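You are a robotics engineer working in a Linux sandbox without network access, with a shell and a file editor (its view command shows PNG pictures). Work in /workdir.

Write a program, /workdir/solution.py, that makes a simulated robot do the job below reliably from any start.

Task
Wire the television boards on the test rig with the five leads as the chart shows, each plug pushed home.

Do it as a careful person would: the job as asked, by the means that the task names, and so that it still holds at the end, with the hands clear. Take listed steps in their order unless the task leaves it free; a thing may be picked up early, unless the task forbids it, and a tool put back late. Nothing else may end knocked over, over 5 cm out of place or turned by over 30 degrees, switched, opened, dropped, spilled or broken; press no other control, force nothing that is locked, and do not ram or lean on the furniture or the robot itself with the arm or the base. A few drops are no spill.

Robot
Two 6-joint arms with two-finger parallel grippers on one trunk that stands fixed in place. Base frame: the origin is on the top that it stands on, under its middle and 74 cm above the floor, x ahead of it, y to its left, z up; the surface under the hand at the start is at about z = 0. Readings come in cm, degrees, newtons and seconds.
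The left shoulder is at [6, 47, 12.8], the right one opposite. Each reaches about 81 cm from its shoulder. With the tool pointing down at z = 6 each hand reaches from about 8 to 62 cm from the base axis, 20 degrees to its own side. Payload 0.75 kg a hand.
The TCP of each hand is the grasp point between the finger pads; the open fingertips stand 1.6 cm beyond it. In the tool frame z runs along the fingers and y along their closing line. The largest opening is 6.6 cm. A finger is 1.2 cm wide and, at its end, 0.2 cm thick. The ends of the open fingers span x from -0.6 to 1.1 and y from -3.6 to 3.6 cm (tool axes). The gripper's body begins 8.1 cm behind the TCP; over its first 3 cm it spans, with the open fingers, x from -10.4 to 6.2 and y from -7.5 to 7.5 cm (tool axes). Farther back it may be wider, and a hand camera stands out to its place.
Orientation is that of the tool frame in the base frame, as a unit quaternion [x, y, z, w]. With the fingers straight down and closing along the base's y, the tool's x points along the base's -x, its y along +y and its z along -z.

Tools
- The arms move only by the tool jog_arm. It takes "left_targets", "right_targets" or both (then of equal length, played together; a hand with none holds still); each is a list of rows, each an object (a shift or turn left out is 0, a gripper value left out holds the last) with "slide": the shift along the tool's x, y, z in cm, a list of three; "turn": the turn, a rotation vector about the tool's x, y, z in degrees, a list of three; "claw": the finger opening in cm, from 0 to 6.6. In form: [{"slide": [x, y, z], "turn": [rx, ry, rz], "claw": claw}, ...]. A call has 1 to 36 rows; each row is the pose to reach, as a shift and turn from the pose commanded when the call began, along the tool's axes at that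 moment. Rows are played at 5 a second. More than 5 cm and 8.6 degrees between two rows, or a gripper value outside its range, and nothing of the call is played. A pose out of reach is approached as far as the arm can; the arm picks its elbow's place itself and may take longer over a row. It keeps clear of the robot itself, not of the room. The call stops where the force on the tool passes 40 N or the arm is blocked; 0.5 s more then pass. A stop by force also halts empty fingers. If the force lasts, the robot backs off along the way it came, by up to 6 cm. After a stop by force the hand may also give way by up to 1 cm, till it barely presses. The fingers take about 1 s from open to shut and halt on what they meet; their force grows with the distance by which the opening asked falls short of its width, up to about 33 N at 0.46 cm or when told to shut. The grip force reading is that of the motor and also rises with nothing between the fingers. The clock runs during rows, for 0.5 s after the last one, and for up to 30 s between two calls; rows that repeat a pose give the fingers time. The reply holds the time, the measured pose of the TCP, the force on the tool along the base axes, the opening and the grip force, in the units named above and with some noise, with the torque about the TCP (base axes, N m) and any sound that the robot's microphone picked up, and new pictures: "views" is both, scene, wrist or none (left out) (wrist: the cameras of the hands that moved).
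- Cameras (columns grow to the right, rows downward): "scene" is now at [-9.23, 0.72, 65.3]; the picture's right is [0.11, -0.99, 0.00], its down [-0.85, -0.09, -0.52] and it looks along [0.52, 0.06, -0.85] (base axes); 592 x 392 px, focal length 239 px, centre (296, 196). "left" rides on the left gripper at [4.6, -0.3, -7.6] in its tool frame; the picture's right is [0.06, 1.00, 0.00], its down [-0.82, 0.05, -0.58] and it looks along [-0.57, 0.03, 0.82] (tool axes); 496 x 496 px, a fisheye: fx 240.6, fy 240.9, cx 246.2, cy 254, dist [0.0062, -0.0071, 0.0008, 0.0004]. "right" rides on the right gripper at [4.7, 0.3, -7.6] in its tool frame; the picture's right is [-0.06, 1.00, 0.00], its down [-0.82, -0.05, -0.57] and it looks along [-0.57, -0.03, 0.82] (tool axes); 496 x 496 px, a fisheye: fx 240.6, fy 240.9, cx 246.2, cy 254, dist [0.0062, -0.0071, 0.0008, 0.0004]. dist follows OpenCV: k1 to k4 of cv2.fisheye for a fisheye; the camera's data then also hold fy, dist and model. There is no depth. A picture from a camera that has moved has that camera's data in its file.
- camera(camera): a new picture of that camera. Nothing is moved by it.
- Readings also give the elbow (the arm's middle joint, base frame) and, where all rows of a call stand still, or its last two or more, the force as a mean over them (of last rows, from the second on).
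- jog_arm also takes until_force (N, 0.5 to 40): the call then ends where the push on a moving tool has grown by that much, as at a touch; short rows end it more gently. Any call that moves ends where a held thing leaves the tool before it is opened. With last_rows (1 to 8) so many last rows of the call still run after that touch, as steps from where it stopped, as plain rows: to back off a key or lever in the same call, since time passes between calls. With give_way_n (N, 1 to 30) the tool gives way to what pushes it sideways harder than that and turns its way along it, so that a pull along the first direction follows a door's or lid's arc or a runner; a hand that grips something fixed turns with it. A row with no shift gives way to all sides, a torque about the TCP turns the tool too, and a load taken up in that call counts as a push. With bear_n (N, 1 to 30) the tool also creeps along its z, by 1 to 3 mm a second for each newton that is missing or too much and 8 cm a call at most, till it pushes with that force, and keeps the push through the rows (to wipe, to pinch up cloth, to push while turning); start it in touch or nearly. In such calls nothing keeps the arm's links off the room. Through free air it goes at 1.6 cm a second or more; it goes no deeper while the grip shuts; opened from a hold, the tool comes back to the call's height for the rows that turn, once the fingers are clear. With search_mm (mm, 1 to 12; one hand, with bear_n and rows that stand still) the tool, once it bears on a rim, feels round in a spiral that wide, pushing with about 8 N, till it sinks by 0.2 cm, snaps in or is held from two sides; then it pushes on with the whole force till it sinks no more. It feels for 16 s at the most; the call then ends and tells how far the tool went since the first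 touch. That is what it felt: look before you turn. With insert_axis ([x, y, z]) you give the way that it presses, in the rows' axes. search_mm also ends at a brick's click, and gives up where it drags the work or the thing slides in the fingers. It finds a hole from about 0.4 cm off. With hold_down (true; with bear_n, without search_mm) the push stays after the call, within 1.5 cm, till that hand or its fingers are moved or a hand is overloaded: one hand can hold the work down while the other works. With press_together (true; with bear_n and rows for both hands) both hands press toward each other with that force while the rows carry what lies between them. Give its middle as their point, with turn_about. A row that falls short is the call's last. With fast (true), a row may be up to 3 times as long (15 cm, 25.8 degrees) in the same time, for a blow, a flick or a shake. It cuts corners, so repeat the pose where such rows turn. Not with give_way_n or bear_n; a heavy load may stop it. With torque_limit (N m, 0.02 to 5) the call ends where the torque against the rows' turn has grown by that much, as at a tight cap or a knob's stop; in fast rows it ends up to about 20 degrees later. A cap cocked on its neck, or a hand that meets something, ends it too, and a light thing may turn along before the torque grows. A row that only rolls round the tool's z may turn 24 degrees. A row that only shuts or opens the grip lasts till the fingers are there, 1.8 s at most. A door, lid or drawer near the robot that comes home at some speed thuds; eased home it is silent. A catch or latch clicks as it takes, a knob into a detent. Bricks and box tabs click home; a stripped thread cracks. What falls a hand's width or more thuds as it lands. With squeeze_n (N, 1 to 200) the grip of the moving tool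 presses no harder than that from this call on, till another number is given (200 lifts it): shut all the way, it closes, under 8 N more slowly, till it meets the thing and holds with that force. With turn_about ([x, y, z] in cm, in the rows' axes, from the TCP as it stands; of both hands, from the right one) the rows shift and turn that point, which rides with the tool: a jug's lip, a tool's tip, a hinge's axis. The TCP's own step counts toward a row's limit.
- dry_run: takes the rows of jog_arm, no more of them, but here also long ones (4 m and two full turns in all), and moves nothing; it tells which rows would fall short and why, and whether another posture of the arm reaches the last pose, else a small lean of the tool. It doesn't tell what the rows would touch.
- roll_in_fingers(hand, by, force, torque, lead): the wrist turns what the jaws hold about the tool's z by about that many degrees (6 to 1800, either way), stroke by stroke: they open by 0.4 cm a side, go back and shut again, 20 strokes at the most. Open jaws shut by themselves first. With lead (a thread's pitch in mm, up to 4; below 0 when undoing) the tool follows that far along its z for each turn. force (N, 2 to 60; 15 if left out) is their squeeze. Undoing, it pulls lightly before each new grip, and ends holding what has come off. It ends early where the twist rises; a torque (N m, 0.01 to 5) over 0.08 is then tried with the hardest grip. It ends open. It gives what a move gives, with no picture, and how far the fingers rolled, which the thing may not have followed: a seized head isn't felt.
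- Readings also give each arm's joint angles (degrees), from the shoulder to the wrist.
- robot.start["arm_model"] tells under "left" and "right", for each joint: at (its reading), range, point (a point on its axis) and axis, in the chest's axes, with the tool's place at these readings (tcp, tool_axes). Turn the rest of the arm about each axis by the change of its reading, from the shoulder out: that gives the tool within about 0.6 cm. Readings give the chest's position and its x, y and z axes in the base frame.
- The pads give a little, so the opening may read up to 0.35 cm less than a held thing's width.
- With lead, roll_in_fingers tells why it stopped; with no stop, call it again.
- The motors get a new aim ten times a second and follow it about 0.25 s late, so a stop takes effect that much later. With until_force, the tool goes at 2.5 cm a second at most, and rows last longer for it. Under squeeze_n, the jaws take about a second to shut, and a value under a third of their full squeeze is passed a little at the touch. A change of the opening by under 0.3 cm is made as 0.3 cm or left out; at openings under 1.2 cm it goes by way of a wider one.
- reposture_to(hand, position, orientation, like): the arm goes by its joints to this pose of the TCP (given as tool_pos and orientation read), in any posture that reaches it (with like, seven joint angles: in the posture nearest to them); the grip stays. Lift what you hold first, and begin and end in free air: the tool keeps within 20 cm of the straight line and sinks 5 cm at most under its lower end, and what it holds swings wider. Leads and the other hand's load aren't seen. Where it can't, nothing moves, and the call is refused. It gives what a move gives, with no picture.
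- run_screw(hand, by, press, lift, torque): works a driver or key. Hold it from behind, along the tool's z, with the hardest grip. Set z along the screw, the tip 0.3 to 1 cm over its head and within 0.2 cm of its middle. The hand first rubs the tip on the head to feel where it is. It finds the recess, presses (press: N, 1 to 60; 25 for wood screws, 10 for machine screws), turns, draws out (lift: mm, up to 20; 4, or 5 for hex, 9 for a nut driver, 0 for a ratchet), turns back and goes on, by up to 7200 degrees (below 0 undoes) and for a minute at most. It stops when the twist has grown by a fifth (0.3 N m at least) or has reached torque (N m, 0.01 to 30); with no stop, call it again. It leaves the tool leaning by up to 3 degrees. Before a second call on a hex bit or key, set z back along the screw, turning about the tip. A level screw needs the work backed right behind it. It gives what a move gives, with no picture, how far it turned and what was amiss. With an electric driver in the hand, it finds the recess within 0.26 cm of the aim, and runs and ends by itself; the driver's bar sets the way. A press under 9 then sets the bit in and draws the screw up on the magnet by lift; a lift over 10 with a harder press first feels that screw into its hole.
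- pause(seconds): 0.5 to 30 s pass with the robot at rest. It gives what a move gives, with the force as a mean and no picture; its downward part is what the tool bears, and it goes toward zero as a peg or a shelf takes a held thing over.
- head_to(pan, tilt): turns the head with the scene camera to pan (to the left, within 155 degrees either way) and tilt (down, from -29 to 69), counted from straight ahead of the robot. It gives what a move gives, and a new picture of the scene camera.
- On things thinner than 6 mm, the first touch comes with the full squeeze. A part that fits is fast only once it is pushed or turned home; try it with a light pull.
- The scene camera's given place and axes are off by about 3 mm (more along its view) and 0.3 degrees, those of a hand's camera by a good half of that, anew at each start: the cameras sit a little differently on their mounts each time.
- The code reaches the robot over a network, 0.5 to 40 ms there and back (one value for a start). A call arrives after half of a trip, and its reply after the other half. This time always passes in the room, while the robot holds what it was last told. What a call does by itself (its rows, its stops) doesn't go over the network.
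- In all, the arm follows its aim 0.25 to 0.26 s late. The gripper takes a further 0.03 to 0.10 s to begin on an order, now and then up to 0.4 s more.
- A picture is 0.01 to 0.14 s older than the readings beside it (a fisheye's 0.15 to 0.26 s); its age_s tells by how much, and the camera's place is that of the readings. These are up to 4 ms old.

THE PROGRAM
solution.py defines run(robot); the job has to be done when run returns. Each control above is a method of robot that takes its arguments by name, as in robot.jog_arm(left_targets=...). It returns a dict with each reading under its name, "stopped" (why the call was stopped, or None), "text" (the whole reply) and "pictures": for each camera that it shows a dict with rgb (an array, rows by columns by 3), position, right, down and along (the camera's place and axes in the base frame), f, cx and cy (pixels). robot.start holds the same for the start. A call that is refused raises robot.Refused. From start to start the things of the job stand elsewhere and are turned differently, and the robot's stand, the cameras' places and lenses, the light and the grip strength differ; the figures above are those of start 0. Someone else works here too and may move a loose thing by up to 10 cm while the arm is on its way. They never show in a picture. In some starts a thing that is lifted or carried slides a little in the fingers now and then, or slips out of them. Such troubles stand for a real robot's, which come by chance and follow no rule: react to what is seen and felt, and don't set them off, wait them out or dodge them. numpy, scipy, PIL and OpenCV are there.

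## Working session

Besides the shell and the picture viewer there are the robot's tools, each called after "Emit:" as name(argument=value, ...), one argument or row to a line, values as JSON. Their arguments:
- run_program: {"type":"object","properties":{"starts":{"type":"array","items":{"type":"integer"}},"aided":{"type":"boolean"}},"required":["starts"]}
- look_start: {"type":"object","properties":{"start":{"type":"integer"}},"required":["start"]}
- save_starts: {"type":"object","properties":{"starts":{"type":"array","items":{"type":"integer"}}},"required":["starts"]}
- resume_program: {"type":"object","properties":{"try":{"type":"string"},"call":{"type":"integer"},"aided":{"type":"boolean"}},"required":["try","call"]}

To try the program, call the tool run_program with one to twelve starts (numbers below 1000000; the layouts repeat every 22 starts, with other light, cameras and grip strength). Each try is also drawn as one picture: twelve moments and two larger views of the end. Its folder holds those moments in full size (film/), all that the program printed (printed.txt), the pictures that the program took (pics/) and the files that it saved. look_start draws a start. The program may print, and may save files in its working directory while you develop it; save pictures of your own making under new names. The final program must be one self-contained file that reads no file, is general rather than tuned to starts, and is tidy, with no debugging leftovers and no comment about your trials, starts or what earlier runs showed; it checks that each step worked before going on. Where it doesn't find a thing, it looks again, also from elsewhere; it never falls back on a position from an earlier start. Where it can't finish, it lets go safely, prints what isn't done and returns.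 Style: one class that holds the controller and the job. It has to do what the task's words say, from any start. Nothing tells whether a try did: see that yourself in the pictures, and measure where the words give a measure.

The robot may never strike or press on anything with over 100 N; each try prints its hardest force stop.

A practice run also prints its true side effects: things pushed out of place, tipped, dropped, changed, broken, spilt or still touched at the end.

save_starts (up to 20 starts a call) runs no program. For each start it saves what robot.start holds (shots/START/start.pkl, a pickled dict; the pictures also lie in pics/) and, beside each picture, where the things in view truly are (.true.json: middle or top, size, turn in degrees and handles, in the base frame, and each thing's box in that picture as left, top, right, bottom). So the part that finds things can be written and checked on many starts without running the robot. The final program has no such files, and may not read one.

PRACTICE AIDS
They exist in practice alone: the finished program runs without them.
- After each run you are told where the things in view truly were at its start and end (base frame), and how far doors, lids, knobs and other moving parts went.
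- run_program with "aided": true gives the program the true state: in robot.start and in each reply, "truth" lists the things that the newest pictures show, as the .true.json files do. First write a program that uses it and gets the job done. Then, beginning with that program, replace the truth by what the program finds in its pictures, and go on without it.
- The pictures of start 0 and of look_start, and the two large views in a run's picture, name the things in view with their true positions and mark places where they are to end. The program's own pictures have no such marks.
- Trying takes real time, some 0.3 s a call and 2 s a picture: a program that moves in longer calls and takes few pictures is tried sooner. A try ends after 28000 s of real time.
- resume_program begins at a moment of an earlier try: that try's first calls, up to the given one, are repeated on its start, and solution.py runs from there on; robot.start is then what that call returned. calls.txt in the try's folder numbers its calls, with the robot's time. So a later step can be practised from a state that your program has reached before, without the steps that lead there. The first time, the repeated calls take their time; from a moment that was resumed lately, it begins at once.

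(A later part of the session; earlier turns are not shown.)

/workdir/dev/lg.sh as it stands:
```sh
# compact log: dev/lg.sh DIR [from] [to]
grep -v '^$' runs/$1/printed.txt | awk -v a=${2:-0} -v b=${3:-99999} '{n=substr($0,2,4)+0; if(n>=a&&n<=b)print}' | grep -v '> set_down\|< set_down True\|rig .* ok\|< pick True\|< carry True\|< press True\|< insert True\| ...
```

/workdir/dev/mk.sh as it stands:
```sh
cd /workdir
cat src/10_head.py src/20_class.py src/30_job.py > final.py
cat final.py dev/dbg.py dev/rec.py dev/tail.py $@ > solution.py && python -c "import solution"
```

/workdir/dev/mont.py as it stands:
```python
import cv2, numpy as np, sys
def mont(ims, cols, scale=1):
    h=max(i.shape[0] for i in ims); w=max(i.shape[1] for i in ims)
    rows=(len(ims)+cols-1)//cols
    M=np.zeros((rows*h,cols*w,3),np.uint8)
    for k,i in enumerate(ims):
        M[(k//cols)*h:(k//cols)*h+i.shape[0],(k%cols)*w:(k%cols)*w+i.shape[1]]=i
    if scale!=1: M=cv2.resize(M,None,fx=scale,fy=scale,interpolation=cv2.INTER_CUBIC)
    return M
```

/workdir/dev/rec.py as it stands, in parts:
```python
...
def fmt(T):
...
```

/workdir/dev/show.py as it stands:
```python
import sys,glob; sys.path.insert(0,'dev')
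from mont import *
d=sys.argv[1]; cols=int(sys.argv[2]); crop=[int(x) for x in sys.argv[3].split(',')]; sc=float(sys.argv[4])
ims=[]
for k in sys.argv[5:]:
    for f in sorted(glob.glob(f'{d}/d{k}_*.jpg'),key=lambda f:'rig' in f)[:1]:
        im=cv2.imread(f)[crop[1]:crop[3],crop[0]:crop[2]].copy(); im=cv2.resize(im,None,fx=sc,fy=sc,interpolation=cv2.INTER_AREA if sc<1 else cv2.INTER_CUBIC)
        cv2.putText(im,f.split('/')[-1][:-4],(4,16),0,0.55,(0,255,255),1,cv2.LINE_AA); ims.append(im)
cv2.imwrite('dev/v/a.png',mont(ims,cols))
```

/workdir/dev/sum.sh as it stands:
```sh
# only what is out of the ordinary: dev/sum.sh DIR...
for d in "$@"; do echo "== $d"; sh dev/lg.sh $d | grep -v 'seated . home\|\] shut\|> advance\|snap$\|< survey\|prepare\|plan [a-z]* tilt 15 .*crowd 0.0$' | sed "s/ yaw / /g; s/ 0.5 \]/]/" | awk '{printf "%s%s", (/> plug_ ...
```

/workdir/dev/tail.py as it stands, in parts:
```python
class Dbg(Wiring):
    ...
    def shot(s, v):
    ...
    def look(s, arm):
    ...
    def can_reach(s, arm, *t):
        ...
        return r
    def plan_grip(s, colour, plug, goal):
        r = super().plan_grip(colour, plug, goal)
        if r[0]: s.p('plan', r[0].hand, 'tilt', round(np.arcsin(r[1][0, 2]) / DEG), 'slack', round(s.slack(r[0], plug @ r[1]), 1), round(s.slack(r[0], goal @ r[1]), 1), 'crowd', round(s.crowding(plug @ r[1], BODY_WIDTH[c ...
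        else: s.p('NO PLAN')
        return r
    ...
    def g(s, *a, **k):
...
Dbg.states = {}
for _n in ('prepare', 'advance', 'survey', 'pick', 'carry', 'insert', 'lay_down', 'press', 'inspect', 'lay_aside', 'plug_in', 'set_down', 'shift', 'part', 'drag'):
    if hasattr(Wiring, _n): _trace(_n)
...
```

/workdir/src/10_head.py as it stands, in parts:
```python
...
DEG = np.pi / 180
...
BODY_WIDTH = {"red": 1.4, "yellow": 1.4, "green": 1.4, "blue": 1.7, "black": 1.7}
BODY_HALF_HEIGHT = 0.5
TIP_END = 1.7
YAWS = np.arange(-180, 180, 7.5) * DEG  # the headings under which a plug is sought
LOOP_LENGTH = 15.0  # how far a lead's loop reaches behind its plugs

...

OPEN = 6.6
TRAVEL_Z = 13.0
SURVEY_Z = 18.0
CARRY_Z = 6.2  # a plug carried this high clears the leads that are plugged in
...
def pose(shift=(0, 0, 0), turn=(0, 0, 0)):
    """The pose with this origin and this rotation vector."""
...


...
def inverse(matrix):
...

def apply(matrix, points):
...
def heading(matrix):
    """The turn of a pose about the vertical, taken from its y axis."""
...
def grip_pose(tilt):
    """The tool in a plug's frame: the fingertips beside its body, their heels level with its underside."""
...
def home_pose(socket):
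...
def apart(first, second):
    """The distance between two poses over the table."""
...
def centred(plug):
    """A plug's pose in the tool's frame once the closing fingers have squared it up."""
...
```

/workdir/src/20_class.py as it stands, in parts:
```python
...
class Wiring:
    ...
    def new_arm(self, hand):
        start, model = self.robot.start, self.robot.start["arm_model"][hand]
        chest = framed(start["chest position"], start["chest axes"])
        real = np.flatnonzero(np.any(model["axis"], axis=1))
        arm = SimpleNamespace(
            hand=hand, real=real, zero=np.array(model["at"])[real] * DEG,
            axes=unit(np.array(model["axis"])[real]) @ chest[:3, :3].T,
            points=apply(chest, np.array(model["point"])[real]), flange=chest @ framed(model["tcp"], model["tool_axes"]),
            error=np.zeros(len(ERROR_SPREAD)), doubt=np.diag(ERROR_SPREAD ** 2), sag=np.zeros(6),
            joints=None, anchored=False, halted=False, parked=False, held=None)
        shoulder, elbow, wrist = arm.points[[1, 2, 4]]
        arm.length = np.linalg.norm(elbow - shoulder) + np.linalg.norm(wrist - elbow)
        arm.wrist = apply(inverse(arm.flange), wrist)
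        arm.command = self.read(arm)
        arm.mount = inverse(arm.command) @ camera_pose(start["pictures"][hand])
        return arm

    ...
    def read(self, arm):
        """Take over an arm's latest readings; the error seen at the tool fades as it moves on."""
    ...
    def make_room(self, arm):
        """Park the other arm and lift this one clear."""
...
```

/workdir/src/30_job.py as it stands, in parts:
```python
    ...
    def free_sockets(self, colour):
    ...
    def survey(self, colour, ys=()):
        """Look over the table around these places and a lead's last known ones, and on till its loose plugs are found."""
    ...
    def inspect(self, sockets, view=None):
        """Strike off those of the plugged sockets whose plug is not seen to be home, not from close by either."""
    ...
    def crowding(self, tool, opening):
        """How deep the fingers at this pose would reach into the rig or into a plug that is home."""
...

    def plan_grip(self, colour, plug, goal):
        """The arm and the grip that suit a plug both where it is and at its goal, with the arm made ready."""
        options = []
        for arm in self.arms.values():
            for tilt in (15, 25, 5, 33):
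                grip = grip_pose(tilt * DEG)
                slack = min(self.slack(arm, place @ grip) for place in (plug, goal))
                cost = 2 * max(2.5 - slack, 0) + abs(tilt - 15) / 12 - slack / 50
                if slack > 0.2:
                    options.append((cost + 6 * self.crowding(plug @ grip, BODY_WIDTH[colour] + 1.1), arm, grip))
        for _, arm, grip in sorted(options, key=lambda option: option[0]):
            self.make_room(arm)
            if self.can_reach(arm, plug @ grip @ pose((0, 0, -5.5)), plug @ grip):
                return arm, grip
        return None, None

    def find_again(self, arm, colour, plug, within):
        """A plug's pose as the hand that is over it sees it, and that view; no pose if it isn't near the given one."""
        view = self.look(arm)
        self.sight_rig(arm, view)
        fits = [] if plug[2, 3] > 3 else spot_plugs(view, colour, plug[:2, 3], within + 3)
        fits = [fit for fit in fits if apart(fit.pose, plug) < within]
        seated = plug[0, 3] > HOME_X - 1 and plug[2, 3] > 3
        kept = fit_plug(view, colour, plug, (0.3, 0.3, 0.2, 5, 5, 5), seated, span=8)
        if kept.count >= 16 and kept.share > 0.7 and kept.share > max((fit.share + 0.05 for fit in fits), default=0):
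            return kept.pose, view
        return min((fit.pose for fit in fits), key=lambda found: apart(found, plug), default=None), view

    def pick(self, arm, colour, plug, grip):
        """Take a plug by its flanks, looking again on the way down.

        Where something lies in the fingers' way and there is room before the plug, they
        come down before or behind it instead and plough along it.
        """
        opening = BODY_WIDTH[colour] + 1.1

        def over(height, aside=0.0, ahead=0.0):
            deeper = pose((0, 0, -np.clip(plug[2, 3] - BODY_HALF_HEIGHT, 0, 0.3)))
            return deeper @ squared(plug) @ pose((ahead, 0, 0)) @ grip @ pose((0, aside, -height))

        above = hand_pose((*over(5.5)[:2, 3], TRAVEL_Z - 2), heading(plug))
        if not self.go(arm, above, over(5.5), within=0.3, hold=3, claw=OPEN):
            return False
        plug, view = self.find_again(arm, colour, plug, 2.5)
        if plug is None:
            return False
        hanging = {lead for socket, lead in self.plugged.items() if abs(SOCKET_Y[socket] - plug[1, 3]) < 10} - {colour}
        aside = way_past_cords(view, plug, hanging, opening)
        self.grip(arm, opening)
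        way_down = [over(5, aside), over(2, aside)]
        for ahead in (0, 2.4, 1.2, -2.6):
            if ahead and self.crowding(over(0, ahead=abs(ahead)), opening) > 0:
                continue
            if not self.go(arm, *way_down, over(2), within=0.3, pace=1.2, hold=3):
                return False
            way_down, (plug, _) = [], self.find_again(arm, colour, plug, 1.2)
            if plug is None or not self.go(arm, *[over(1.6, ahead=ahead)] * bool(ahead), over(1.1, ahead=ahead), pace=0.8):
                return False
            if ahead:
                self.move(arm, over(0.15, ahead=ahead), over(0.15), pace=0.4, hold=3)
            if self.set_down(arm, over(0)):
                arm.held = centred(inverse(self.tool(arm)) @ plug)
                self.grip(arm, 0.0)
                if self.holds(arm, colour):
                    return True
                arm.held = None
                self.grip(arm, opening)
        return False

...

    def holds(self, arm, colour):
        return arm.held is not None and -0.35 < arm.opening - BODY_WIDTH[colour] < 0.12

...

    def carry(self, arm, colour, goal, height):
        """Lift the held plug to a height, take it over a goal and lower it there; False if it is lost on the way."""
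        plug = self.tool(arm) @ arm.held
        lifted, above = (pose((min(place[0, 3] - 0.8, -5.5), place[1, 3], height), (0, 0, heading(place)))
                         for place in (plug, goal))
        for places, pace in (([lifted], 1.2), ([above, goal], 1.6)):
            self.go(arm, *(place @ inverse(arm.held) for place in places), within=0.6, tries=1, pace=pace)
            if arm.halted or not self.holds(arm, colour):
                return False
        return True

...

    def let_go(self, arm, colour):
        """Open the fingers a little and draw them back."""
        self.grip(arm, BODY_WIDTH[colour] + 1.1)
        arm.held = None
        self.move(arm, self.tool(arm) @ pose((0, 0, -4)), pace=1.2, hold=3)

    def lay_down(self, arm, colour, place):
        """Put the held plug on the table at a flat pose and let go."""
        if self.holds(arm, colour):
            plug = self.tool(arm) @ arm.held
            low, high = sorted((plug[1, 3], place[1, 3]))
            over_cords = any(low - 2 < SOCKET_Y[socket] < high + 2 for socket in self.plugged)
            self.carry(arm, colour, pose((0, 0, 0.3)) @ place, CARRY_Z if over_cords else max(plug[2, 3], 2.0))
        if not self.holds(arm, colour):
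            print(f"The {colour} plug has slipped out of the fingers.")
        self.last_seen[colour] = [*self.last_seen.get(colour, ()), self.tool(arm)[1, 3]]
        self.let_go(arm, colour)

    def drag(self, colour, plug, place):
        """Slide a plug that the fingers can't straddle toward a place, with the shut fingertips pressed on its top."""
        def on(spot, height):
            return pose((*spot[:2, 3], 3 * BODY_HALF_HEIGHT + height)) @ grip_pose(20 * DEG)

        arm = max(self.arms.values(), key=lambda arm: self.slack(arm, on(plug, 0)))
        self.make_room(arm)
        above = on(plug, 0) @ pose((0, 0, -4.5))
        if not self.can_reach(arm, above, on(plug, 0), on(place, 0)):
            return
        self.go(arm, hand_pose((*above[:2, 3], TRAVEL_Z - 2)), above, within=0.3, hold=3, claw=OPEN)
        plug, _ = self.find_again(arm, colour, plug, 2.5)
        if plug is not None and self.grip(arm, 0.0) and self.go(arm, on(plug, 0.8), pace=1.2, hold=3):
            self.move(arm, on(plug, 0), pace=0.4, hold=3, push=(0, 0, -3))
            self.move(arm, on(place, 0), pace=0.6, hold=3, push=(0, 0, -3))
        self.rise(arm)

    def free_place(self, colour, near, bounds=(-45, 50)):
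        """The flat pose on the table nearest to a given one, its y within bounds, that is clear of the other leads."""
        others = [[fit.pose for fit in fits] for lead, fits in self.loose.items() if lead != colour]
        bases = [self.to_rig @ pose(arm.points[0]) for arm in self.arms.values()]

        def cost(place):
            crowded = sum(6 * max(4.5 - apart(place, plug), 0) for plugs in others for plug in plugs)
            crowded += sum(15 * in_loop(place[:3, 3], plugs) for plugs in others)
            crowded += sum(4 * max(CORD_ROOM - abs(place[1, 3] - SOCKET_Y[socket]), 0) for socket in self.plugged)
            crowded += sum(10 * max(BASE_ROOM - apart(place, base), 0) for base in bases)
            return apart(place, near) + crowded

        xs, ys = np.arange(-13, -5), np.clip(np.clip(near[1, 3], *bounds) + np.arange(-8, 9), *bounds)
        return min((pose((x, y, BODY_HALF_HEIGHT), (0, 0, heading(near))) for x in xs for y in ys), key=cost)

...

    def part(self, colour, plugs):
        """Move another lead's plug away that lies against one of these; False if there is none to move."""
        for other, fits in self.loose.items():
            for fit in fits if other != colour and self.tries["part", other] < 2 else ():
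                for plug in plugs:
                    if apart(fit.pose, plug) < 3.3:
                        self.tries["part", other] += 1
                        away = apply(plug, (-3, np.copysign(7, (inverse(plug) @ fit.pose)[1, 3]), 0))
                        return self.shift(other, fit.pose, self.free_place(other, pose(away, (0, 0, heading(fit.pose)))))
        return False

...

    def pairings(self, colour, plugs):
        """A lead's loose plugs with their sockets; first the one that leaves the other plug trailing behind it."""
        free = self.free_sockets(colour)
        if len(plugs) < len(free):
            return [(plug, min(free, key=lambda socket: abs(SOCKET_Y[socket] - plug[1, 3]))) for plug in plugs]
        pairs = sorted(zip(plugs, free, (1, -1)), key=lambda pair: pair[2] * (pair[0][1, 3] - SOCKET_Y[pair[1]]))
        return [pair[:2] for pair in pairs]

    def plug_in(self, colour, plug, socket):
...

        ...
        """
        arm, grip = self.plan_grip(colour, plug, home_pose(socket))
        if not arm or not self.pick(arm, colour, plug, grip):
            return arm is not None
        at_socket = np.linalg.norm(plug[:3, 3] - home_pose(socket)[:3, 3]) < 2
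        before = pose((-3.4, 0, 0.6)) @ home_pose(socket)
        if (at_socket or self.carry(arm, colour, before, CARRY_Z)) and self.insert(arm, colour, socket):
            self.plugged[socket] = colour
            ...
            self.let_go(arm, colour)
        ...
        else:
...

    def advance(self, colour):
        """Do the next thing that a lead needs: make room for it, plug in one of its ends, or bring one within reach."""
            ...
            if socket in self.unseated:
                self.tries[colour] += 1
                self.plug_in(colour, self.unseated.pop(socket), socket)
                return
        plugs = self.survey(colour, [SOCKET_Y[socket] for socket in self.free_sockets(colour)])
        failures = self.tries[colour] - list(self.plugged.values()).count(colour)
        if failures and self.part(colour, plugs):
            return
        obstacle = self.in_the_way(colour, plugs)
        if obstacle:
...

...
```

```bash
cd /workdir && python - <<'E'
p='src/10_head.py'; s=open(p).read()
s=s.replace('''TIP_END = 1.7
''','''TIP_END = 1.7
SLEEVE_X, SLEEVE_WIDTH = -2.0, 0.65  # the narrow part between a plug's body and its cord
''')
open(p,'w').write(s)
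p='src/20_class.py'; s=open(p).read()
s=s.replace("parked=False, held=None)","parked=False, held=None, held_width=0.0)")
open(p,'w').write(s)
p='src/30_job.py'; s=open(p).read()
a=s.index('    def drag('); b=s.index('    def free_place(')
s=s[:a]+s[b:]
a=s.index('    def part('); b=s.index('    def pairings(')
s=s[:a]+'''    def neighbour(self, plug):
        """The lead and the pose of a loose plug that lies against this one; None if there is none."""
        return next(((lead, fit.pose) for lead, fits in self.loose.items() for fit in fits
                     if 0 < apart(fit.pose, plug) < 3.3), None)

    def free_up(self, colour, plug):
        """Draw a plug into the open by its sleeve; of two that lie together the rear one, and away from the other."""
        self.tries["free", colour] += 1
        other, beside = self.neighbour(plug) or (colour, plug)
        if (inverse(plug) @ beside)[0, 3] < 0:
            colour, plug, beside = other, beside, plug
        aside = 0 if beside is plug else np.copysign(7, (inverse(beside) @ plug)[1, 3])
        near = pose(apply(beside, (-3, aside, 0)), (0, 0, np.clip(heading(plug), -40 * DEG, 40 * DEG)))
        self.shift(colour, plug, self.free_place(colour, near), by_sleeve=True)

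    def shift(self, colour, plug, place, by_sleeve=False):
        """Try to move a loose plug to another place on the table; False if neither hand reaches both."""
        arm, grip = self.plan_grip(colour, plug, place, by_sleeve)
        if arm and self.pick(arm, colour, plug, grip):
            self.lay_down(arm, colour, place)
        elif arm and not by_sleeve:
            self.free_up(colour, plug)
        return arm is not None

'''+s[b:]
s=s.replace('''        failures = self.tries[colour] - list(self.plugged.values()).count(colour)
        if failures and self.part(colour, plugs):
            return
        obstacle''','''        crowded = [plug for plug in plugs if self.neighbour(plug)]
        if crowded and self.tries["free", colour] < 3:
            self.free_up(colour, crowded[0])
            return
        obstacle''')
s=s.replace('''        self.tries[colour] += 1
        pairs = self.pairings(colour, plugs)[::-1 if failures % 3 == 2 else 1]
''','''        self.tries[colour] += 1
        pairs = self.pairings(colour, plugs)[::1 if self.tries[colour] % 3 else -1]
''')
s=s.replace('''        if not arm or not self.pick(arm, colour, plug, grip):
            return arm is not None
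        at_socket = np.linalg.norm(plug[:3, 3] - home_pose(socket)[:3, 3]) < 2
        before = pose((-3.4, 0, 0.6)) @ home_pose(socket)
        if (at_socket''','''        if not arm:
            return False
        at_socket = np.linalg.norm(plug[:3, 3] - home_pose(socket)[:3, 3]) < 2
        before = pose((-3.4, 0, 0.6)) @ home_pose(socket)
        if not self.pick(arm, colour, plug, grip):
            if not at_socket:
                self.free_up(colour, plug)
        elif (at_socket''')
a=s.index('    def plan_grip('); b=s.index('    def find_again(')
s=s[:a]+'''    def plan_grip(self, colour, plug, goal, by_sleeve=False):
        """The arm and the grip that suit a plug both where it is and at its goal, with the arm made ready.

        A grip is the tool's pose in the plug's frame, the width of what it takes, and the
        distances before the plug from which the fingers may plough their way to it.
        """
        x, width, ploughs = (SLEEVE_X, SLEEVE_WIDTH, ()) if by_sleeve else (0, BODY_WIDTH[colour], (2.4, 1.2, -2.6))
        options = []
        for arm in self.arms.values():
            for tilt in (15, 25, 5, 33):
                tool = pose((x, 0, 0)) @ grip_pose(tilt * DEG)
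                slack = min(self.slack(arm, place @ tool) for place in (plug, goal))
                cost = 2 * max(2.5 - slack, 0) + abs(tilt - 15) / 12 - slack / 50
                if slack > 0.2:
                    options.append((cost + 6 * self.crowding(plug @ tool, width + LEEWAY), arm, tool))
        for _, arm, tool in sorted(options, key=lambda option: option[0]):
            self.make_room(arm)
            if self.can_reach(arm, plug @ tool @ pose((0, 0, -5.5)), plug @ tool):
                return arm, SimpleNamespace(tool=tool, width=width, ploughs=ploughs)
        return None, None

'''+s[b:]
s=s.replace('''        """Take a plug by its flanks, looking again on the way down.
''','''        """Take a plug with this grip, looking again on the way down.
''')
s=s.replace("        opening = BODY_WIDTH[colour] + 1.1\n","        opening = grip.width + LEEWAY\n")
s=s.replace("pose((ahead, 0, 0)) @ grip @ pose","pose((ahead, 0, 0)) @ grip.tool @ pose")
s=s.replace("for ahead in (0, 2.4, 1.2, -2.6):","for ahead in (0, *grip.ploughs):")
s=s.replace("                arm.held = centred(inverse(self.tool(arm)) @ plug)\n","                arm.held, arm.held_width = centred(inverse(self.tool(arm)) @ plug), grip.width\n")
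s=s.replace('''    def holds(self, arm, colour):
        return arm.held is not None and -0.35 < arm.opening - BODY_WIDTH[colour] < 0.12''','''    def holds(self, arm):
        return arm.held is not None and -0.4 < arm.opening - arm.held_width < 0.12''')
s=s.replace("self.holds(arm, colour)","self.holds(arm)")
s=s.replace("def carry(self, arm, colour, goal, height)","def carry(self, arm, goal, height)").replace("self.carry(arm, colour, ","self.carry(arm, ")
s=s.replace("def let_go(self, arm, colour)","def let_go(self, arm)").replace("self.let_go(arm, colour)","self.let_go(arm)")
s=s.replace("self.grip(arm, BODY_WIDTH[colour] + 1.1)","self.grip(arm, arm.held_width + LEEWAY)")
open(p,'w').write(s)
p='src/10_head.py'; s=open(p).read()
s=s.replace("OPEN = 6.6\n","OPEN = 6.6\nLEEWAY = 1.1  # the fingers open this much wider than what they take\n")
open(p,'w').write(s)
p='dev/tail.py'; s=open(p).read()
s=s.replace("'part', 'drag'","'free_up'")
s=s.replace('''    def plan_grip(s, colour, plug, goal):
        r = super().plan_grip(colour, plug, goal)
        if r[0]: s.p('plan', r[0].hand, 'tilt', round(np.arcsin(r[1][0, 2]) / DEG), 'slack', round(s.slack(r[0], plug @ r[1]), 1), round(s.slack(r[0], goal @ r[1]), 1), 'crowd', round(s.crowding(plug @ r[1], BODY_WIDTH[colour] + 1.1), 2))''','''    def plan_grip(s, colour, plug, goal, *a):
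        r = super().plan_grip(colour, plug, goal, *a)
        if r[0]: g = r[1].tool; s.p('plan', r[0].hand, 'tilt', round(np.arcsin(g[0, 2]) / DEG), 'slack', round(s.slack(r[0], plug @ g), 1), round(s.slack(r[0], goal @ g), 1), 'crowd', round(s.crowding(plug @ g, r[1].width + 1.1), 2))''')
open(p,'w').write(s)
E
sed -i 's#|> part/#|> free_up/#' dev/sum.sh
grep -n "1\.1" src/30_job.py; cat > dev/x6.py <<'E'
_run = run
_g = Dbg.grip
def _grip(s, arm, o):
    r = _g(s, arm, o)
    if o == 0 and 'free_up' in s.stack: s.shot(s.look(arm))
    return r
Dbg.grip = _grip
def _wire(s, most):
    for colour, k in (('blue', 1), ('green', 0), ('black', 1), ('red', 1)):
        plugs = s.survey(colour)
        s.free_up(colour, plugs[k])
        after = s.survey(colour)
        s.p('RESULT', colour, fmt(plugs[k]), fmt(after[k]))
    raise SystemError
Dbg.wire = _wire
def run(robot):
    try: _run(robot)
    except SystemError: pass
E
sh dev/mk.sh dev/x6.py
```

```text
144:            if plug is None or not self.go(arm, *[over(1.6, ahead=ahead)] * bool(ahead), over(1.1, ahead=ahead), pace=0.8):
```

Emit:
run_program(
  starts=[220,139],
  aided=true,
)

```text
start 220: the program ran to its end; ended at 133 s after 102 calls; force stops 0; side effects: none; picture: runs/025_start220/film.png
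truly, at the start (base frame, cm): red lead middle [18.8, 29.3, 0.3]; red plug middle [24.3, 36.0, 0.5], turned -60.0 degrees; red plug middle [27.3, 31.1, 0.5], turned -58.0 degrees; black lead middle [19.0, 26.1, 0.5]; black plug middle [27.7, 24.6, 0.5], turned -120.0 degrees; black plug middle [25.0, 20.1, 0.5], turned -111.0 degrees; blue lead middle [18.9, -20.1, 0.4]; blue plug middle [24.4, -12.9, 0.5], turned -56.0 degrees; blue plug middle [27.3, -18.5, 0.5], turned -56.0 degrees; yellow lead middle [15.5, -27.6, 0.4]; yellow plug middle [26.4, -25.9, 0.5], turned -111.0 degrees; yellow plug middle [21.5, -35.8, 0.5], turned -110.0 degrees; green lead middle [13.5, 5.2, 0.2]; green plug middle [25.7, 10.7, 0.5], turned -108.0 degrees; green plug middle [20.1, -6.5, 0.5], turned -108.0 degrees; wiring chart middle [55.4, 9.3, 11.5], turned -89.0 degrees
truly, at the end (base frame, cm): red lead middle [18.8, 29.3, 0.3]; red plug middle [24.3, 36.0, 0.5], turned -60.0 degrees; red plug middle [27.3, 31.0, 0.5], turned -58.0 degrees; black lead middle [19.0, 26.0, 0.5]; black plug middle [27.7, 24.6, 0.5], turned -120.0 degrees; black plug middle [25.0, 20.0, 0.5], turned -112.0 degrees; blue lead middle [18.8, -20.1, 0.4]; blue plug middle [24.4, -12.9, 0.5], turned -56.0 degrees; blue plug middle [27.2, -18.3, 0.5], turned -55.0 degrees; yellow lead middle [15.5, -27.6, 0.4]; yellow plug middle [26.3, -25.9, 0.5], turned -112.0 degrees; yellow plug middle [21.5, -35.8, 0.5], turned -110.0 degrees; green lead middle [13.5, 5.1, 0.2]; green plug middle [25.6, 10.5, 0.5], turned -108.0 degrees; green plug middle [20.1, -6.5, 0.5], turned -108.0 degrees; wiring chart middle [55.4, 9.3, 11.5], turned -89.0 degrees
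] yaw -31.1 roll -3.6 pitch -2.3
[102]  spot black 1.43 43 0.9 [-7.01 20.49  0.49] yaw -22.0 roll 1.2 pitch -0.2
[102]  spot red 1.59 47 0.94 [-4.72 31.29  0.55] yaw 30.9 roll -1.4 pitch 1.6
[102]  spot red 1.58 43 0.9 [-7.77 36.31  0.53] yaw 30.2 roll -0.1 pitch 2.0
[102] < survey ['[-7.76 36.31  0.5 ] yaw 30.2 roll 0.0 pitch 0.0', '[-4.71 31.29  0.5 ] yaw 30.9 roll 0.0 pitch 0.0']
[102] RESULT red [-4.72 31.27  0.5 ] yaw 32.0 roll 0.0 pitch 0.0 [-4.71 31.29  0.5 ] yaw 30.9 roll 0.0 pitch 0.0

start 139: the program ran to its end; ended at 126 s after 99 calls; force stops 0; side effects: none; picture: runs/025_start139/film.png
truly, at the start (base frame, cm): red lead middle [27.3, 35.8, 0.3]; red plug middle [36.0, 34.2, 0.5], turned -121.0 degrees; red plug middle [32.6, 28.7, 0.5], turned -121.0 degrees; black lead middle [22.7, 18.7, 0.3]; black plug middle [30.6, 22.8, 0.5], turned -84.0 degrees; black plug middle [31.2, 16.3, 0.5], turned -84.0 degrees; blue lead middle [20.5, -13.9, 0.4]; blue plug middle [25.9, -6.9, 0.5], turned -60.0 degrees; blue plug middle [29.3, -12.6, 0.5], turned -60.0 degrees; yellow lead middle [17.2, -28.1, 0.3]; yellow plug middle [22.6, -18.8, 0.5], turned -63.0 degrees; yellow plug middle [27.8, -29.0, 0.5], turned -63.0 degrees; green lead middle [20.0, -1.2, 0.2]; green plug middle [26.0, 10.8, 0.5], turned -69.0 degrees; green plug middle [32.5, -6.0, 0.5], turned -69.0 degrees; wiring chart middle [59.9, -16.4, 11.5], turned -92.0 degrees
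truly, at the end (base frame, cm): red lead middle [27.3, 35.7, 0.3]; red plug middle [36.0, 34.2, 0.5], turned -121.0 degrees; red plug middle [32.6, 28.6, 0.5], turned -122.0 degrees; black lead middle [22.7, 18.7, 0.3]; black plug middle [30.6, 22.8, 0.5], turned -84.0 degrees; black plug middle [31.2, 16.3, 0.5], turned -84.0 degrees; blue lead middle [20.5, -13.9, 0.4]; blue plug middle [25.9, -6.9, 0.5], turned -60.0 degrees; blue plug middle [29.4, -12.6, 0.5], turned -60.0 degrees; yellow lead middle [17.2, -28.1, 0.3]; yellow plug middle [22.6, -18.8, 0.5], turned -63.0 degrees; yellow plug middle [27.8, -29.0, 0.5], turned -63.0 degrees; green lead middle [20.0, -1.2, 0.2]; green plug middle [26.0, 10.8, 0.5], turned -69.0 degrees; green plug middle [32.5, -6.0, 0.5], turned -69.0 degrees; wiring chart middle [59.9, -16.4, 11.5], turned -92.0 degrees
1] yaw 6.4 roll 1.8 pitch 0.9
[ 99]  spot black 1.4 46 0.84 [-5.84 21.69  0.49] yaw 6.5 roll 0.0 pitch 0.5
[ 99]  spot red 1.58 44 1.0 [-1.09 39.98  0.46] yaw -30.5 roll 1.1 pitch -0.3
[ 99]  spot red 1.59 42 0.95 [-4.5  34.26  0.49] yaw -31.6 roll -0.7 pitch 0.1
[ 99] < survey ['[-1.1  39.98  0.5 ] yaw -30.5 roll 0.0 pitch 0.0', '[-4.51 34.26  0.5 ] yaw -31.6 roll 0.0 pitch 0.0']
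[ 99] RESULT red [-4.42 34.32  0.5 ] yaw -31.4 roll 0.0 pitch 0.0 [-4.51 34.26  0.5 ] yaw -31.6 roll 0.0 pitch 0.0
```

```bash
cd /workdir && for d in 025_start220 025_start139; do grep -v '^$' runs/$d/printed.txt | grep 'move\|shut\|RESULT\|> shift\|FAIL\|False\|slipped' | sed 's/ roll -\?0.0 pitch -\?0.0//g; s/  */ /g' | cut -c1-140; done
```

```text
[ 10] > shift blue [ -4.69 -18.46 0.5 ] yaw 33.4 [ -7. -20.11 0.5 ] yaw 33.4
[ 22] shut 0.0 0.2 33.1 F [0.0, -0.1, 5.9] at [ -6.47 -19.42 1.95]
[ 24] < pick FAILED
[ 29] RESULT blue [ -4.69 -18.46 0.5 ] yaw 33.4 [ -4.8 -18.25 0.5 ] yaw 34.9
[ 32] > shift green [-6.33 11.11 0.5 ] yaw -18.8 [-9. 12.08 0.5 ] yaw -18.8
[ 46] shut 0.0 0.25 33.1 F [0.7, -0.7, 0.1] at [-8.33 11.58 2.18]
[ 48] < pick FAILED
[ 53] RESULT green [-6.33 11.11 0.5 ] yaw -18.8 [-6.37 11.02 0.5 ] yaw -17.9
[ 56] > shift black [-7.01 20.57 0.5 ] yaw -20.4 [-10. 21.62 0.5 ] yaw -20.4
[ 73] shut 0.0 0.23 33.3 F [1.3, -0.2, -0.4] at [-8.88 21.29 2.12]
[ 75] < pick FAILED
[ 80] RESULT black [-7.01 20.57 0.5 ] yaw -20.4 [-6.98 20.53 0.5 ] yaw -23.6
[ 83] > shift red [-4.72 31.27 0.5 ] yaw 32.0 [-7. 29.69 0.5 ] yaw 32.0
[ 95] shut 0.0 0.25 33.1 F [0.4, -1.4, -0.5] at [-6.54 30.02 2.09]
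[ 97] < pick FAILED
[102] RESULT red [-4.72 31.27 0.5 ] yaw 32.0 [-4.71 31.29 0.5 ] yaw 30.9
[ 10] > shift blue [-7.58 -7.5 0.5 ] yaw 30.3 [-10. -9.01 0.5 ] yaw 30.3
[ 24] shut 0.0 0.25 30.0 F [1.6, 0.9, 0.1] at [-9.47 -8.57 2.17]
[ 26] < pick FAILED
[ 31] RESULT blue [-7.58 -7.5 0.5 ] yaw 30.3 [-7.59 -7.49 0.5 ] yaw 30.3
[ 34] > shift green [-11.05 16.11 0.5 ] yaw 19.2 [-13. 15.12 0.5 ] yaw 19.2
[ 46] shut 0.0 0.25 29.6 F [-0.3, -1.1, -0.5] at [-12.94 15.17 2.42]
[ 48] < pick FAILED
[ 53] RESULT green [-11.05 16.11 0.5 ] yaw 19.2 [-11.06 16.09 0.5 ] yaw 19.7
[ 56] > shift black [-5.82 21.64 0.5 ] yaw 5.7 [-9. 21.34 0.5 ] yaw 5.7
[ 69] shut 0.0 0.22 29.8 F [0.0, -2.7, 0.1] at [-7.85 21.48 2.18]
[ 71] < pick FAILED
[ 76] RESULT black [-5.82 21.64 0.5 ] yaw 5.7 [-5.82 21.66 0.5 ] yaw 4.4
[ 79] > shift red [-4.42 34.32 0.5 ] yaw -31.4 [-7. 35.88 0.5 ] yaw -31.4
[ 92] shut 0.0 0.15 29.6 F [1.9, -1.0, 0.7] at [-6.26 35.42 2.12]
[ 94] < pick FAILED
[ 99] RESULT red [-4.42 34.32 0.5 ] yaw -31.4 [-4.51 34.26 0.5 ] yaw -31.6
```

```bash
cd /workdir && grep -h shut runs/024_*/printed.txt | cut -c1-60; ls runs/025_start220/d0[12]* runs/025_start220/d04*; python dev/show.py runs/025_start220 4 280,400,720,840 0.78 018 023 047 074
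```

```text
[ 14]  shut 0.0 0.0 21.3 F [-0.2, -1.0, 1.6]   at [-9.69 -7.
[ 32]  shut 0.0 0.0 22.2 F [-0.3, -1.8, 0.2]   at [-12.53  1
[ 49]  shut 0.0 0.0 21.6 F [-0.4, 1.0, 0.1]   at [-8.1  21.3
[ 67]  shut 0.0 0.0 23.3 F [1.3, 0.5, 1.5]   at [-6.65 33.94
[ 14]  shut 0.0 0.0 24.3 F [-0.9, 0.9, 1.2]   at [ -7.   -17
[ 34]  shut 0.0 0.0 26.0 F [0.6, -0.7, 1.3]   at [-8.29 11.1
[ 51]  shut 0.0 0.0 23.8 F [-0.1, -0.8, 1.5]   at [-9.23 20.
[ 68]  shut 0.0 0.0 24.4 F [-0.3, 0.7, 0.5]   at [-6.8  31.0
runs/025_start220/d010_survey.jpg
runs/025_start220/d013_pick.jpg
runs/025_start220/d017_pick.jpg
runs/025_start220/d023_pick.jpg
runs/025_start220/d029_survey.jpg
runs/025_start220/d047_pick.jpg
```

View /workdir/dev/v/a.png

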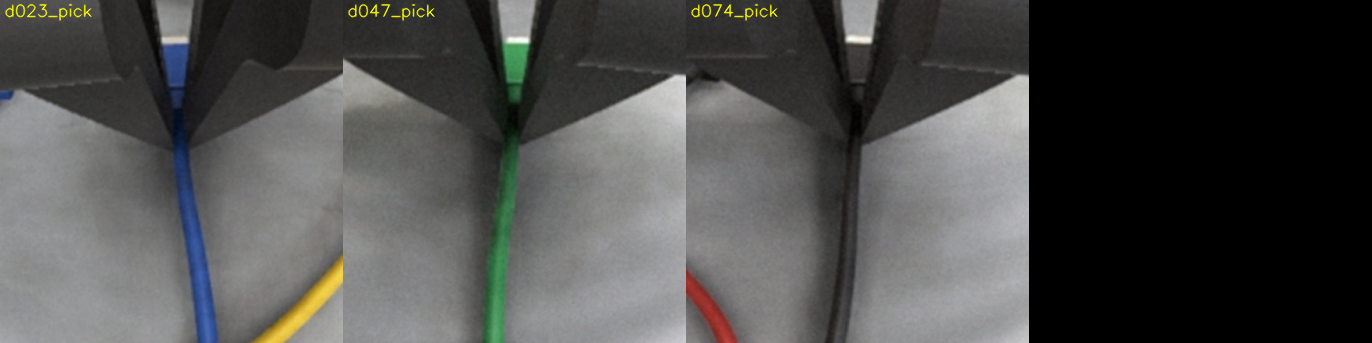

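```bash
cd /workdir && python - <<'E'
p='src/10_head.py'; s=open(p).read()
s=s.replace('''SLEEVE_X, SLEEVE_WIDTH = -2.0, 0.65  # the narrow part between a plug's body and its cord
''','''NECK_X, NECK_WIDTH = -2.0, 0.4  # the piece of cord right behind a plug
''')
open(p,'w').write(s)
p='src/30_job.py'; s=open(p).read()
s=s.replace('by_sleeve','by_neck').replace('SLEEVE_','NECK_').replace("by its sleeve","by its neck").replace("-0.4 < arm.opening - arm.held_width","-0.33 < arm.opening - arm.held_width")
open(p,'w').write(s)
E
cat > dev/x5.py <<'E'
# harness: stop after yellow
_run = run
def _wire(s, most):
    for colour in ('blue', 'yellow'):
        while s.free_sockets(colour) and s.tries[colour] < 7:
            s.advance(colour)
    s.inspect(sorted(s.plugged)); s.p('PLUGGED', s.plugged); raise SystemError
Dbg.wire = _wire
def run(robot):
    try: _run(robot)
    except SystemError: pass
E
sh dev/mk.sh dev/x5.py
```

```text
(no output)
```

Emit:
run_program(
  starts=[198,220,242,264,286],
  aided=true,
)

```text
start 198: the program ran to its end; ended at 273 s after 205 calls; force stops 0; side effects: none; picture: runs/026_start198/film.png
truly, at the start (base frame, cm): red lead middle [18.8, 29.3, 0.3]; red plug middle [24.3, 36.0, 0.5], turned -60.0 degrees; red plug middle [27.3, 31.1, 0.5], turned -58.0 degrees; black lead middle [19.0, 26.0, 0.5]; black plug middle [27.7, 24.6, 0.5], turned -120.0 degrees; black plug middle [25.0, 20.1, 0.5], turned -111.0 degrees; blue lead middle [18.8, -20.1, 0.4]; blue plug middle [24.4, -12.9, 0.5], turned -56.0 degrees; blue plug middle [27.3, -18.5, 0.5], turned -56.0 degrees; yellow lead middle [15.5, -27.6, 0.4]; yellow plug middle [26.4, -25.9, 0.5], turned -111.0 degrees; yellow plug middle [21.5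, -35.9, 0.5], turned -110.0 degrees; green lead middle [13.5, 5.2, 0.2]; green plug middle [25.7, 10.7, 0.5], turned -108.0 degrees; green plug middle [20.1, -6.5, 0.5], turned -108.0 degrees; wiring chart middle [55.4, 9.3, 11.5], turned -89.0 degrees
truly, at the end (base frame, cm): red lead middle [18.8, 29.3, 0.3]; red plug middle [24.3, 36.0, 0.5], turned -60.0 degrees; red plug middle [27.3, 31.1, 0.5], turned -58.0 degrees; black lead middle [19.0, 26.0, 0.5]; black plug middle [27.7, 24.6, 0.5], turned -120.0 degrees; black plug middle [25.0, 20.1, 0.5], turned -111.0 degrees; blue lead middle [22.8, -11.2, 2.6]; blue plug middle [30.9, -8.1, 4.0], turned -90.0 degrees; blue plug middle [30.9, -14.5, 4.0], turned -90.0 degrees; yellow lead middle [22.6, -11.9, 2.6]; yellow plug middle [30.9, -2.9, 4.0], turned -90.0 degrees; yellow plug middle [30.9, -20.6, 3.9], turned -90.0 degrees; green lead middle [13.0, 7.3, 0.2]; green plug middle [25.7, 10.7, 0.5], turned -108.0 degrees; green plug middle [19.9, 1.8, 0.5], turned -75.0 degrees; wiring chart middle [55.4, 9.3, 11.5], turned -89.0 degrees
5 -0.3 ] at [-2.64 -5.55 10.34]
[200]  seated 5 home 38 0.83 [-0.01 -0.04  0.02] yaw 1.9 roll 0.7 pitch -1.0
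[200]  seated 6 home 36 0.97 [ 0.01 -0.02 -0.  ] yaw -0.3 roll 0.1 pitch -1.1
[200]  seated 7 home 34 0.97 [-0.01 -0.05  0.02] yaw 0.4 roll 0.1 pitch -1.3
[205]  rig right ok 158 0.96 [-0.07 -0.08 -0.14] [-0.14  0.34  0.26] at [ -2.64 -23.45   9.83]
[205]  seated 8 home 33 1.0 [ 0.02 -0.02 -0.02] yaw 0.5 roll -0.1 pitch -1.8
[205] PLUGGED {6: 'blue', 7: 'blue', 5: 'yellow', 8: 'yellow'}

start 220: the program ran to its end; ended at 281 s after 208 calls; force stops 0; side effects: none; picture: runs/026_start220/film.png
truly, at the start (base frame, cm): red lead middle [18.8, 29.3, 0.3]; red plug middle [24.3, 36.0, 0.5], turned -60.0 degrees; red plug middle [27.3, 31.1, 0.5], turned -58.0 degrees; black lead middle [19.0, 26.1, 0.5]; black plug middle [27.7, 24.6, 0.5], turned -120.0 degrees; black plug middle [25.0, 20.1, 0.5], turned -111.0 degrees; blue lead middle [18.9, -20.1, 0.4]; blue plug middle [24.4, -12.9, 0.5], turned -56.0 degrees; blue plug middle [27.3, -18.5, 0.5], turned -56.0 degrees; yellow lead middle [15.5, -27.6, 0.4]; yellow plug middle [26.4, -25.9, 0.5], turned -111.0 degrees; yellow plug middle [21.5, -35.8, 0.5], turned -110.0 degrees; green lead middle [13.5, 5.2, 0.2]; green plug middle [25.7, 10.7, 0.5], turned -108.0 degrees; green plug middle [20.1, -6.5, 0.5], turned -108.0 degrees; wiring chart middle [55.4, 9.3, 11.5], turned -89.0 degrees
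truly, at the end (base frame, cm): red lead middle [18.8, 29.3, 0.3]; red plug middle [24.3, 36.0, 0.5], turned -60.0 degrees; red plug middle [27.3, 31.1, 0.5], turned -58.0 degrees; black lead middle [19.0, 26.1, 0.5]; black plug middle [27.7, 24.6, 0.5], turned -120.0 degrees; black plug middle [25.0, 20.1, 0.5], turned -111.0 degrees; blue lead middle [22.8, -11.3, 2.9]; blue plug middle [30.9, -8.1, 4.0], turned -90.0 degrees; blue plug middle [30.9, -14.4, 4.0], turned -90.0 degrees; yellow lead middle [22.6, -11.8, 2.9]; yellow plug middle [30.9, -2.9, 4.0], turned -89.0 degrees; yellow plug middle [30.9, -20.6, 4.0], turned -90.0 degrees; green lead middle [13.1, 7.4, 0.2]; green plug middle [25.7, 10.7, 0.5], turned -108.0 degrees; green plug middle [20.1, 2.1, 0.5], turned -74.0 degrees; wiring chart middle [55.4, 9.3, 11.5], turned -89.0 degrees
31 -0.25] at [-2.53 -5.71 10.07]
[203]  seated 5 home 39 0.85 [ 0.01 -0.03  0.01] yaw 1.8 roll 0.7 pitch -1.3
[203]  seated 6 home 37 1.0 [-0.   -0.01  0.01] yaw -0.3 roll 0.1 pitch -0.4
[203]  seated 7 home 34 0.97 [ 0.01 -0.06  0.01] yaw 0.0 roll 0.4 pitch -1.7
[208]  rig right ok 169 0.97 [-0.06 -0.07 -0.14] [-0.25  0.46  0.02] at [ -2.44 -23.35  10.12]
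[208]  seated 8 home 39 0.85 [ 0.   -0.03  0.02] yaw 1.2 roll 0.5 pitch -1.1
[208] PLUGGED {6: 'blue', 7: 'blue', 5: 'yellow', 8: 'yellow'}

start 242: the program ran to its end; ended at 275 s after 206 calls; force stops 0; side effects: none; picture: runs/026_start242/film.png
truly, at the start (base frame, cm): red lead middle [18.8, 29.3, 0.3]; red plug middle [24.3, 36.0, 0.5], turned -60.0 degrees; red plug middle [27.3, 31.1, 0.5], turned -58.0 degrees; black lead middle [19.0, 26.0, 0.5]; black plug middle [27.7, 24.6, 0.5], turned -120.0 degrees; black plug middle [25.0, 20.1, 0.5], turned -111.0 degrees; blue lead middle [18.8, -20.1, 0.4]; blue plug middle [24.4, -12.9, 0.5], turned -56.0 degrees; blue plug middle [27.3, -18.5, 0.5], turned -56.0 degrees; yellow lead middle [15.5, -27.6, 0.4]; yellow plug middle [26.4, -25.9, 0.5], turned -111.0 degrees; yellow plug middle [21.5, -35.9, 0.5], turned -110.0 degrees; green lead middle [13.5, 5.2, 0.2]; green plug middle [25.7, 10.7, 0.5], turned -108.0 degrees; green plug middle [20.1, -6.5, 0.5], turned -108.0 degrees; wiring chart middle [55.4, 9.3, 11.5], turned -89.0 degrees
truly, at the end (base frame, cm): red lead middle [18.8, 29.3, 0.3]; red plug middle [24.3, 36.0, 0.5], turned -60.0 degrees; red plug middle [27.3, 31.1, 0.5], turned -58.0 degrees; black lead middle [19.0, 26.0, 0.5]; black plug middle [27.7, 24.6, 0.5], turned -120.0 degrees; black plug middle [25.0, 20.1, 0.5], turned -111.0 degrees; blue lead middle [22.8, -11.2, 2.7]; blue plug middle [30.9, -8.1, 4.0], turned -90.0 degrees; blue plug middle [30.9, -14.5, 4.0], turned -90.0 degrees; yellow lead middle [22.6, -11.9, 2.6]; yellow plug middle [30.9, -3.0, 4.0], turned -90.0 degrees; yellow plug middle [30.9, -20.6, 3.9], turned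 -90.0 degrees; green lead middle [12.9, 7.4, 0.2]; green plug middle [25.7, 10.7, 0.5], turned -108.0 degrees; green plug middle [19.7, 1.9, 0.5], turned -75.0 degrees; wiring chart middle [55.4, 9.3, 11.5], turned -89.0 degrees
6 -0.22] at [-2.46 -5.44 10.11]
[201]  seated 5 home 36 0.84 [ 0.01 -0.04  0.01] yaw 2.2 roll 1.7 pitch -1.1
[201]  seated 6 home 43 0.86 [ 0.02 -0.03  0.01] yaw -1.7 roll -1.5 pitch -1.5
[206]  rig right ok 203 0.97 [-0.03 -0.01 -0.08] [0.07 0.15 0.08] at [ -2.61 -17.25  10.09]
[206]  seated 7 home 43 0.86 [ 0.02 -0.03  0.  ] yaw 1.1 roll 0.8 pitch -0.3
[206]  seated 8 home 26 0.79 [ 0.01 -0.06 -0.02] yaw -1.4 roll -1.0 pitch -0.1
[206] PLUGGED {6: 'blue', 7: 'blue', 5: 'yellow', 8: 'yellow'}

start 264: the program ran to its end; ended at 278 s after 207 calls; force stops 0; side effects: none; picture: runs/026_start264/film.png
truly, at the start (base frame, cm): red lead middle [18.8, 29.3, 0.3]; red plug middle [24.3, 36.0, 0.5], turned -60.0 degrees; red plug middle [27.3, 31.1, 0.5], turned -58.0 degrees; black lead middle [19.0, 26.0, 0.5]; black plug middle [27.7, 24.6, 0.5], turned -120.0 degrees; black plug middle [25.0, 20.1, 0.5], turned -111.0 degrees; blue lead middle [18.8, -20.1, 0.4]; blue plug middle [24.4, -12.9, 0.5], turned -56.0 degrees; blue plug middle [27.3, -18.5, 0.5], turned -56.0 degrees; yellow lead middle [15.5, -27.6, 0.4]; yellow plug middle [26.4, -25.9, 0.5], turned -111.0 degrees; yellow plug middle [21.5, -35.9, 0.5], turned -110.0 degrees; green lead middle [13.5, 5.2, 0.2]; green plug middle [25.7, 10.7, 0.5], turned -108.0 degrees; green plug middle [20.1, -6.5, 0.5], turned -108.0 degrees; wiring chart middle [55.4, 9.3, 11.5], turned -89.0 degrees
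truly, at the end (base frame, cm): red lead middle [18.8, 29.3, 0.3]; red plug middle [24.3, 36.0, 0.5], turned -60.0 degrees; red plug middle [27.3, 31.1, 0.5], turned -58.0 degrees; black lead middle [19.0, 26.0, 0.5]; black plug middle [27.7, 24.6, 0.5], turned -120.0 degrees; black plug middle [25.0, 20.1, 0.5], turned -111.0 degrees; blue lead middle [22.8, -11.2, 3.0]; blue plug middle [30.9, -8.1, 4.0], turned -90.0 degrees; blue plug middle [30.9, -14.4, 4.0], turned -91.0 degrees; yellow lead middle [22.5, -11.8, 3.1]; yellow plug middle [30.9, -3.0, 4.0], turned -90.0 degrees; yellow plug middle [30.9, -20.6, 4.1], turned -90.0 degrees; green lead middle [13.0, 7.5, 0.2]; green plug middle [25.6, 10.7, 0.5], turned -109.0 degrees; green plug middle [19.9, 2.2, 0.5], turned -75.0 degrees; wiring chart middle [55.4, 9.3, 11.5], turned -89.0 degrees
.33 -0.18] at [-2.55 -5.36 10.19]
[202]  seated 5 home 26 0.79 [-0.01 -0.07  0.02] yaw 1.5 roll 1.3 pitch -0.3
[202]  seated 6 home 41 0.82 [ 0.02 -0.04 -0.01] yaw -2.2 roll -3.0 pitch -0.5
[207]  rig right ok 203 0.98 [-0.03 -0.02 -0.08] [-0.08  0.19  0.07] at [ -2.71 -17.14   9.89]
[207]  seated 7 home 41 0.82 [0.02 0.   0.02] yaw 0.8 roll 1.4 pitch -3.2
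[207]  seated 8 home 30 0.91 [ 0.07 -0.08 -0.  ] yaw 0.1 roll 0.6 pitch -4.8
[207] PLUGGED {6: 'blue', 7: 'blue', 5: 'yellow', 8: 'yellow'}

start 286: the program ran to its end; ended at 277 s after 204 calls; force stops 0; side effects: none; picture: runs/026_start286/film.png
truly, at the start (base frame, cm): red lead middle [18.8, 29.3, 0.3]; red plug middle [24.3, 36.0, 0.5], turned -60.0 degrees; red plug middle [27.3, 31.1, 0.5], turned -58.0 degrees; black lead middle [19.0, 26.0, 0.5]; black plug middle [27.7, 24.6, 0.5], turned -120.0 degrees; black plug middle [25.0, 20.1, 0.5], turned -111.0 degrees; blue lead middle [18.8, -20.1, 0.4]; blue plug middle [24.4, -12.9, 0.5], turned -56.0 degrees; blue plug middle [27.3, -18.5, 0.5], turned -56.0 degrees; yellow lead middle [15.5, -27.6, 0.4]; yellow plug middle [26.4, -25.9, 0.5], turned -111.0 degrees; yellow plug middle [21.5, -35.9, 0.5], turned -110.0 degrees; green lead middle [13.5, 5.2, 0.2]; green plug middle [25.7, 10.7, 0.5], turned -108.0 degrees; green plug middle [20.1, -6.5, 0.5], turned -108.0 degrees; wiring chart middle [55.4, 9.3, 11.5], turned -89.0 degrees
truly, at the end (base frame, cm): red lead middle [18.8, 29.3, 0.3]; red plug middle [24.3, 36.0, 0.5], turned -60.0 degrees; red plug middle [27.3, 31.1, 0.5], turned -58.0 degrees; black lead middle [19.0, 26.0, 0.5]; black plug middle [27.7, 24.6, 0.5], turned -120.0 degrees; black plug middle [25.0, 20.1, 0.5], turned -111.0 degrees; blue lead middle [22.8, -11.2, 2.8]; blue plug middle [30.9, -8.1, 4.0], turned -90.0 degrees; blue plug middle [30.9, -14.4, 4.0], turned -90.0 degrees; yellow lead middle [22.6, -11.9, 2.8]; yellow plug middle [30.9, -2.9, 4.0], turned -90.0 degrees; yellow plug middle [30.9, -20.6, 4.0], turned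 -90.0 degrees; green lead middle [13.0, 7.5, 0.2]; green plug middle [25.7, 10.7, 0.5], turned -108.0 degrees; green plug middle [20.0, 2.2, 0.5], turned -74.0 degrees; wiring chart middle [55.4, 9.3, 11.5], turned -89.0 degrees
34 -0.22] at [-2.63 -5.61 10.19]
[199]  seated 5 home 39 0.85 [-0.03 -0.05  0.02] yaw 1.7 roll 1.3 pitch 0.5
[199]  seated 6 home 36 0.9 [ 0.01 -0.01  0.01] yaw -0.7 roll -1.1 pitch -1.1
[199]  seated 7 home 33 0.94 [ 0.   -0.03 -0.  ] yaw 0.6 roll 0.3 pitch -0.6
[204]  rig right ok 172 0.98 [-0.05 -0.05 -0.14] [-0.35  0.18  0.18] at [ -2.48 -23.51   9.92]
[204]  seated 8 home 39 0.85 [ 0.04 -0.01  0.02] yaw 1.1 roll 2.7 pitch -4.1
[204] PLUGGED {6: 'blue', 7: 'blue', 5: 'yellow', 8: 'yellow'}
```

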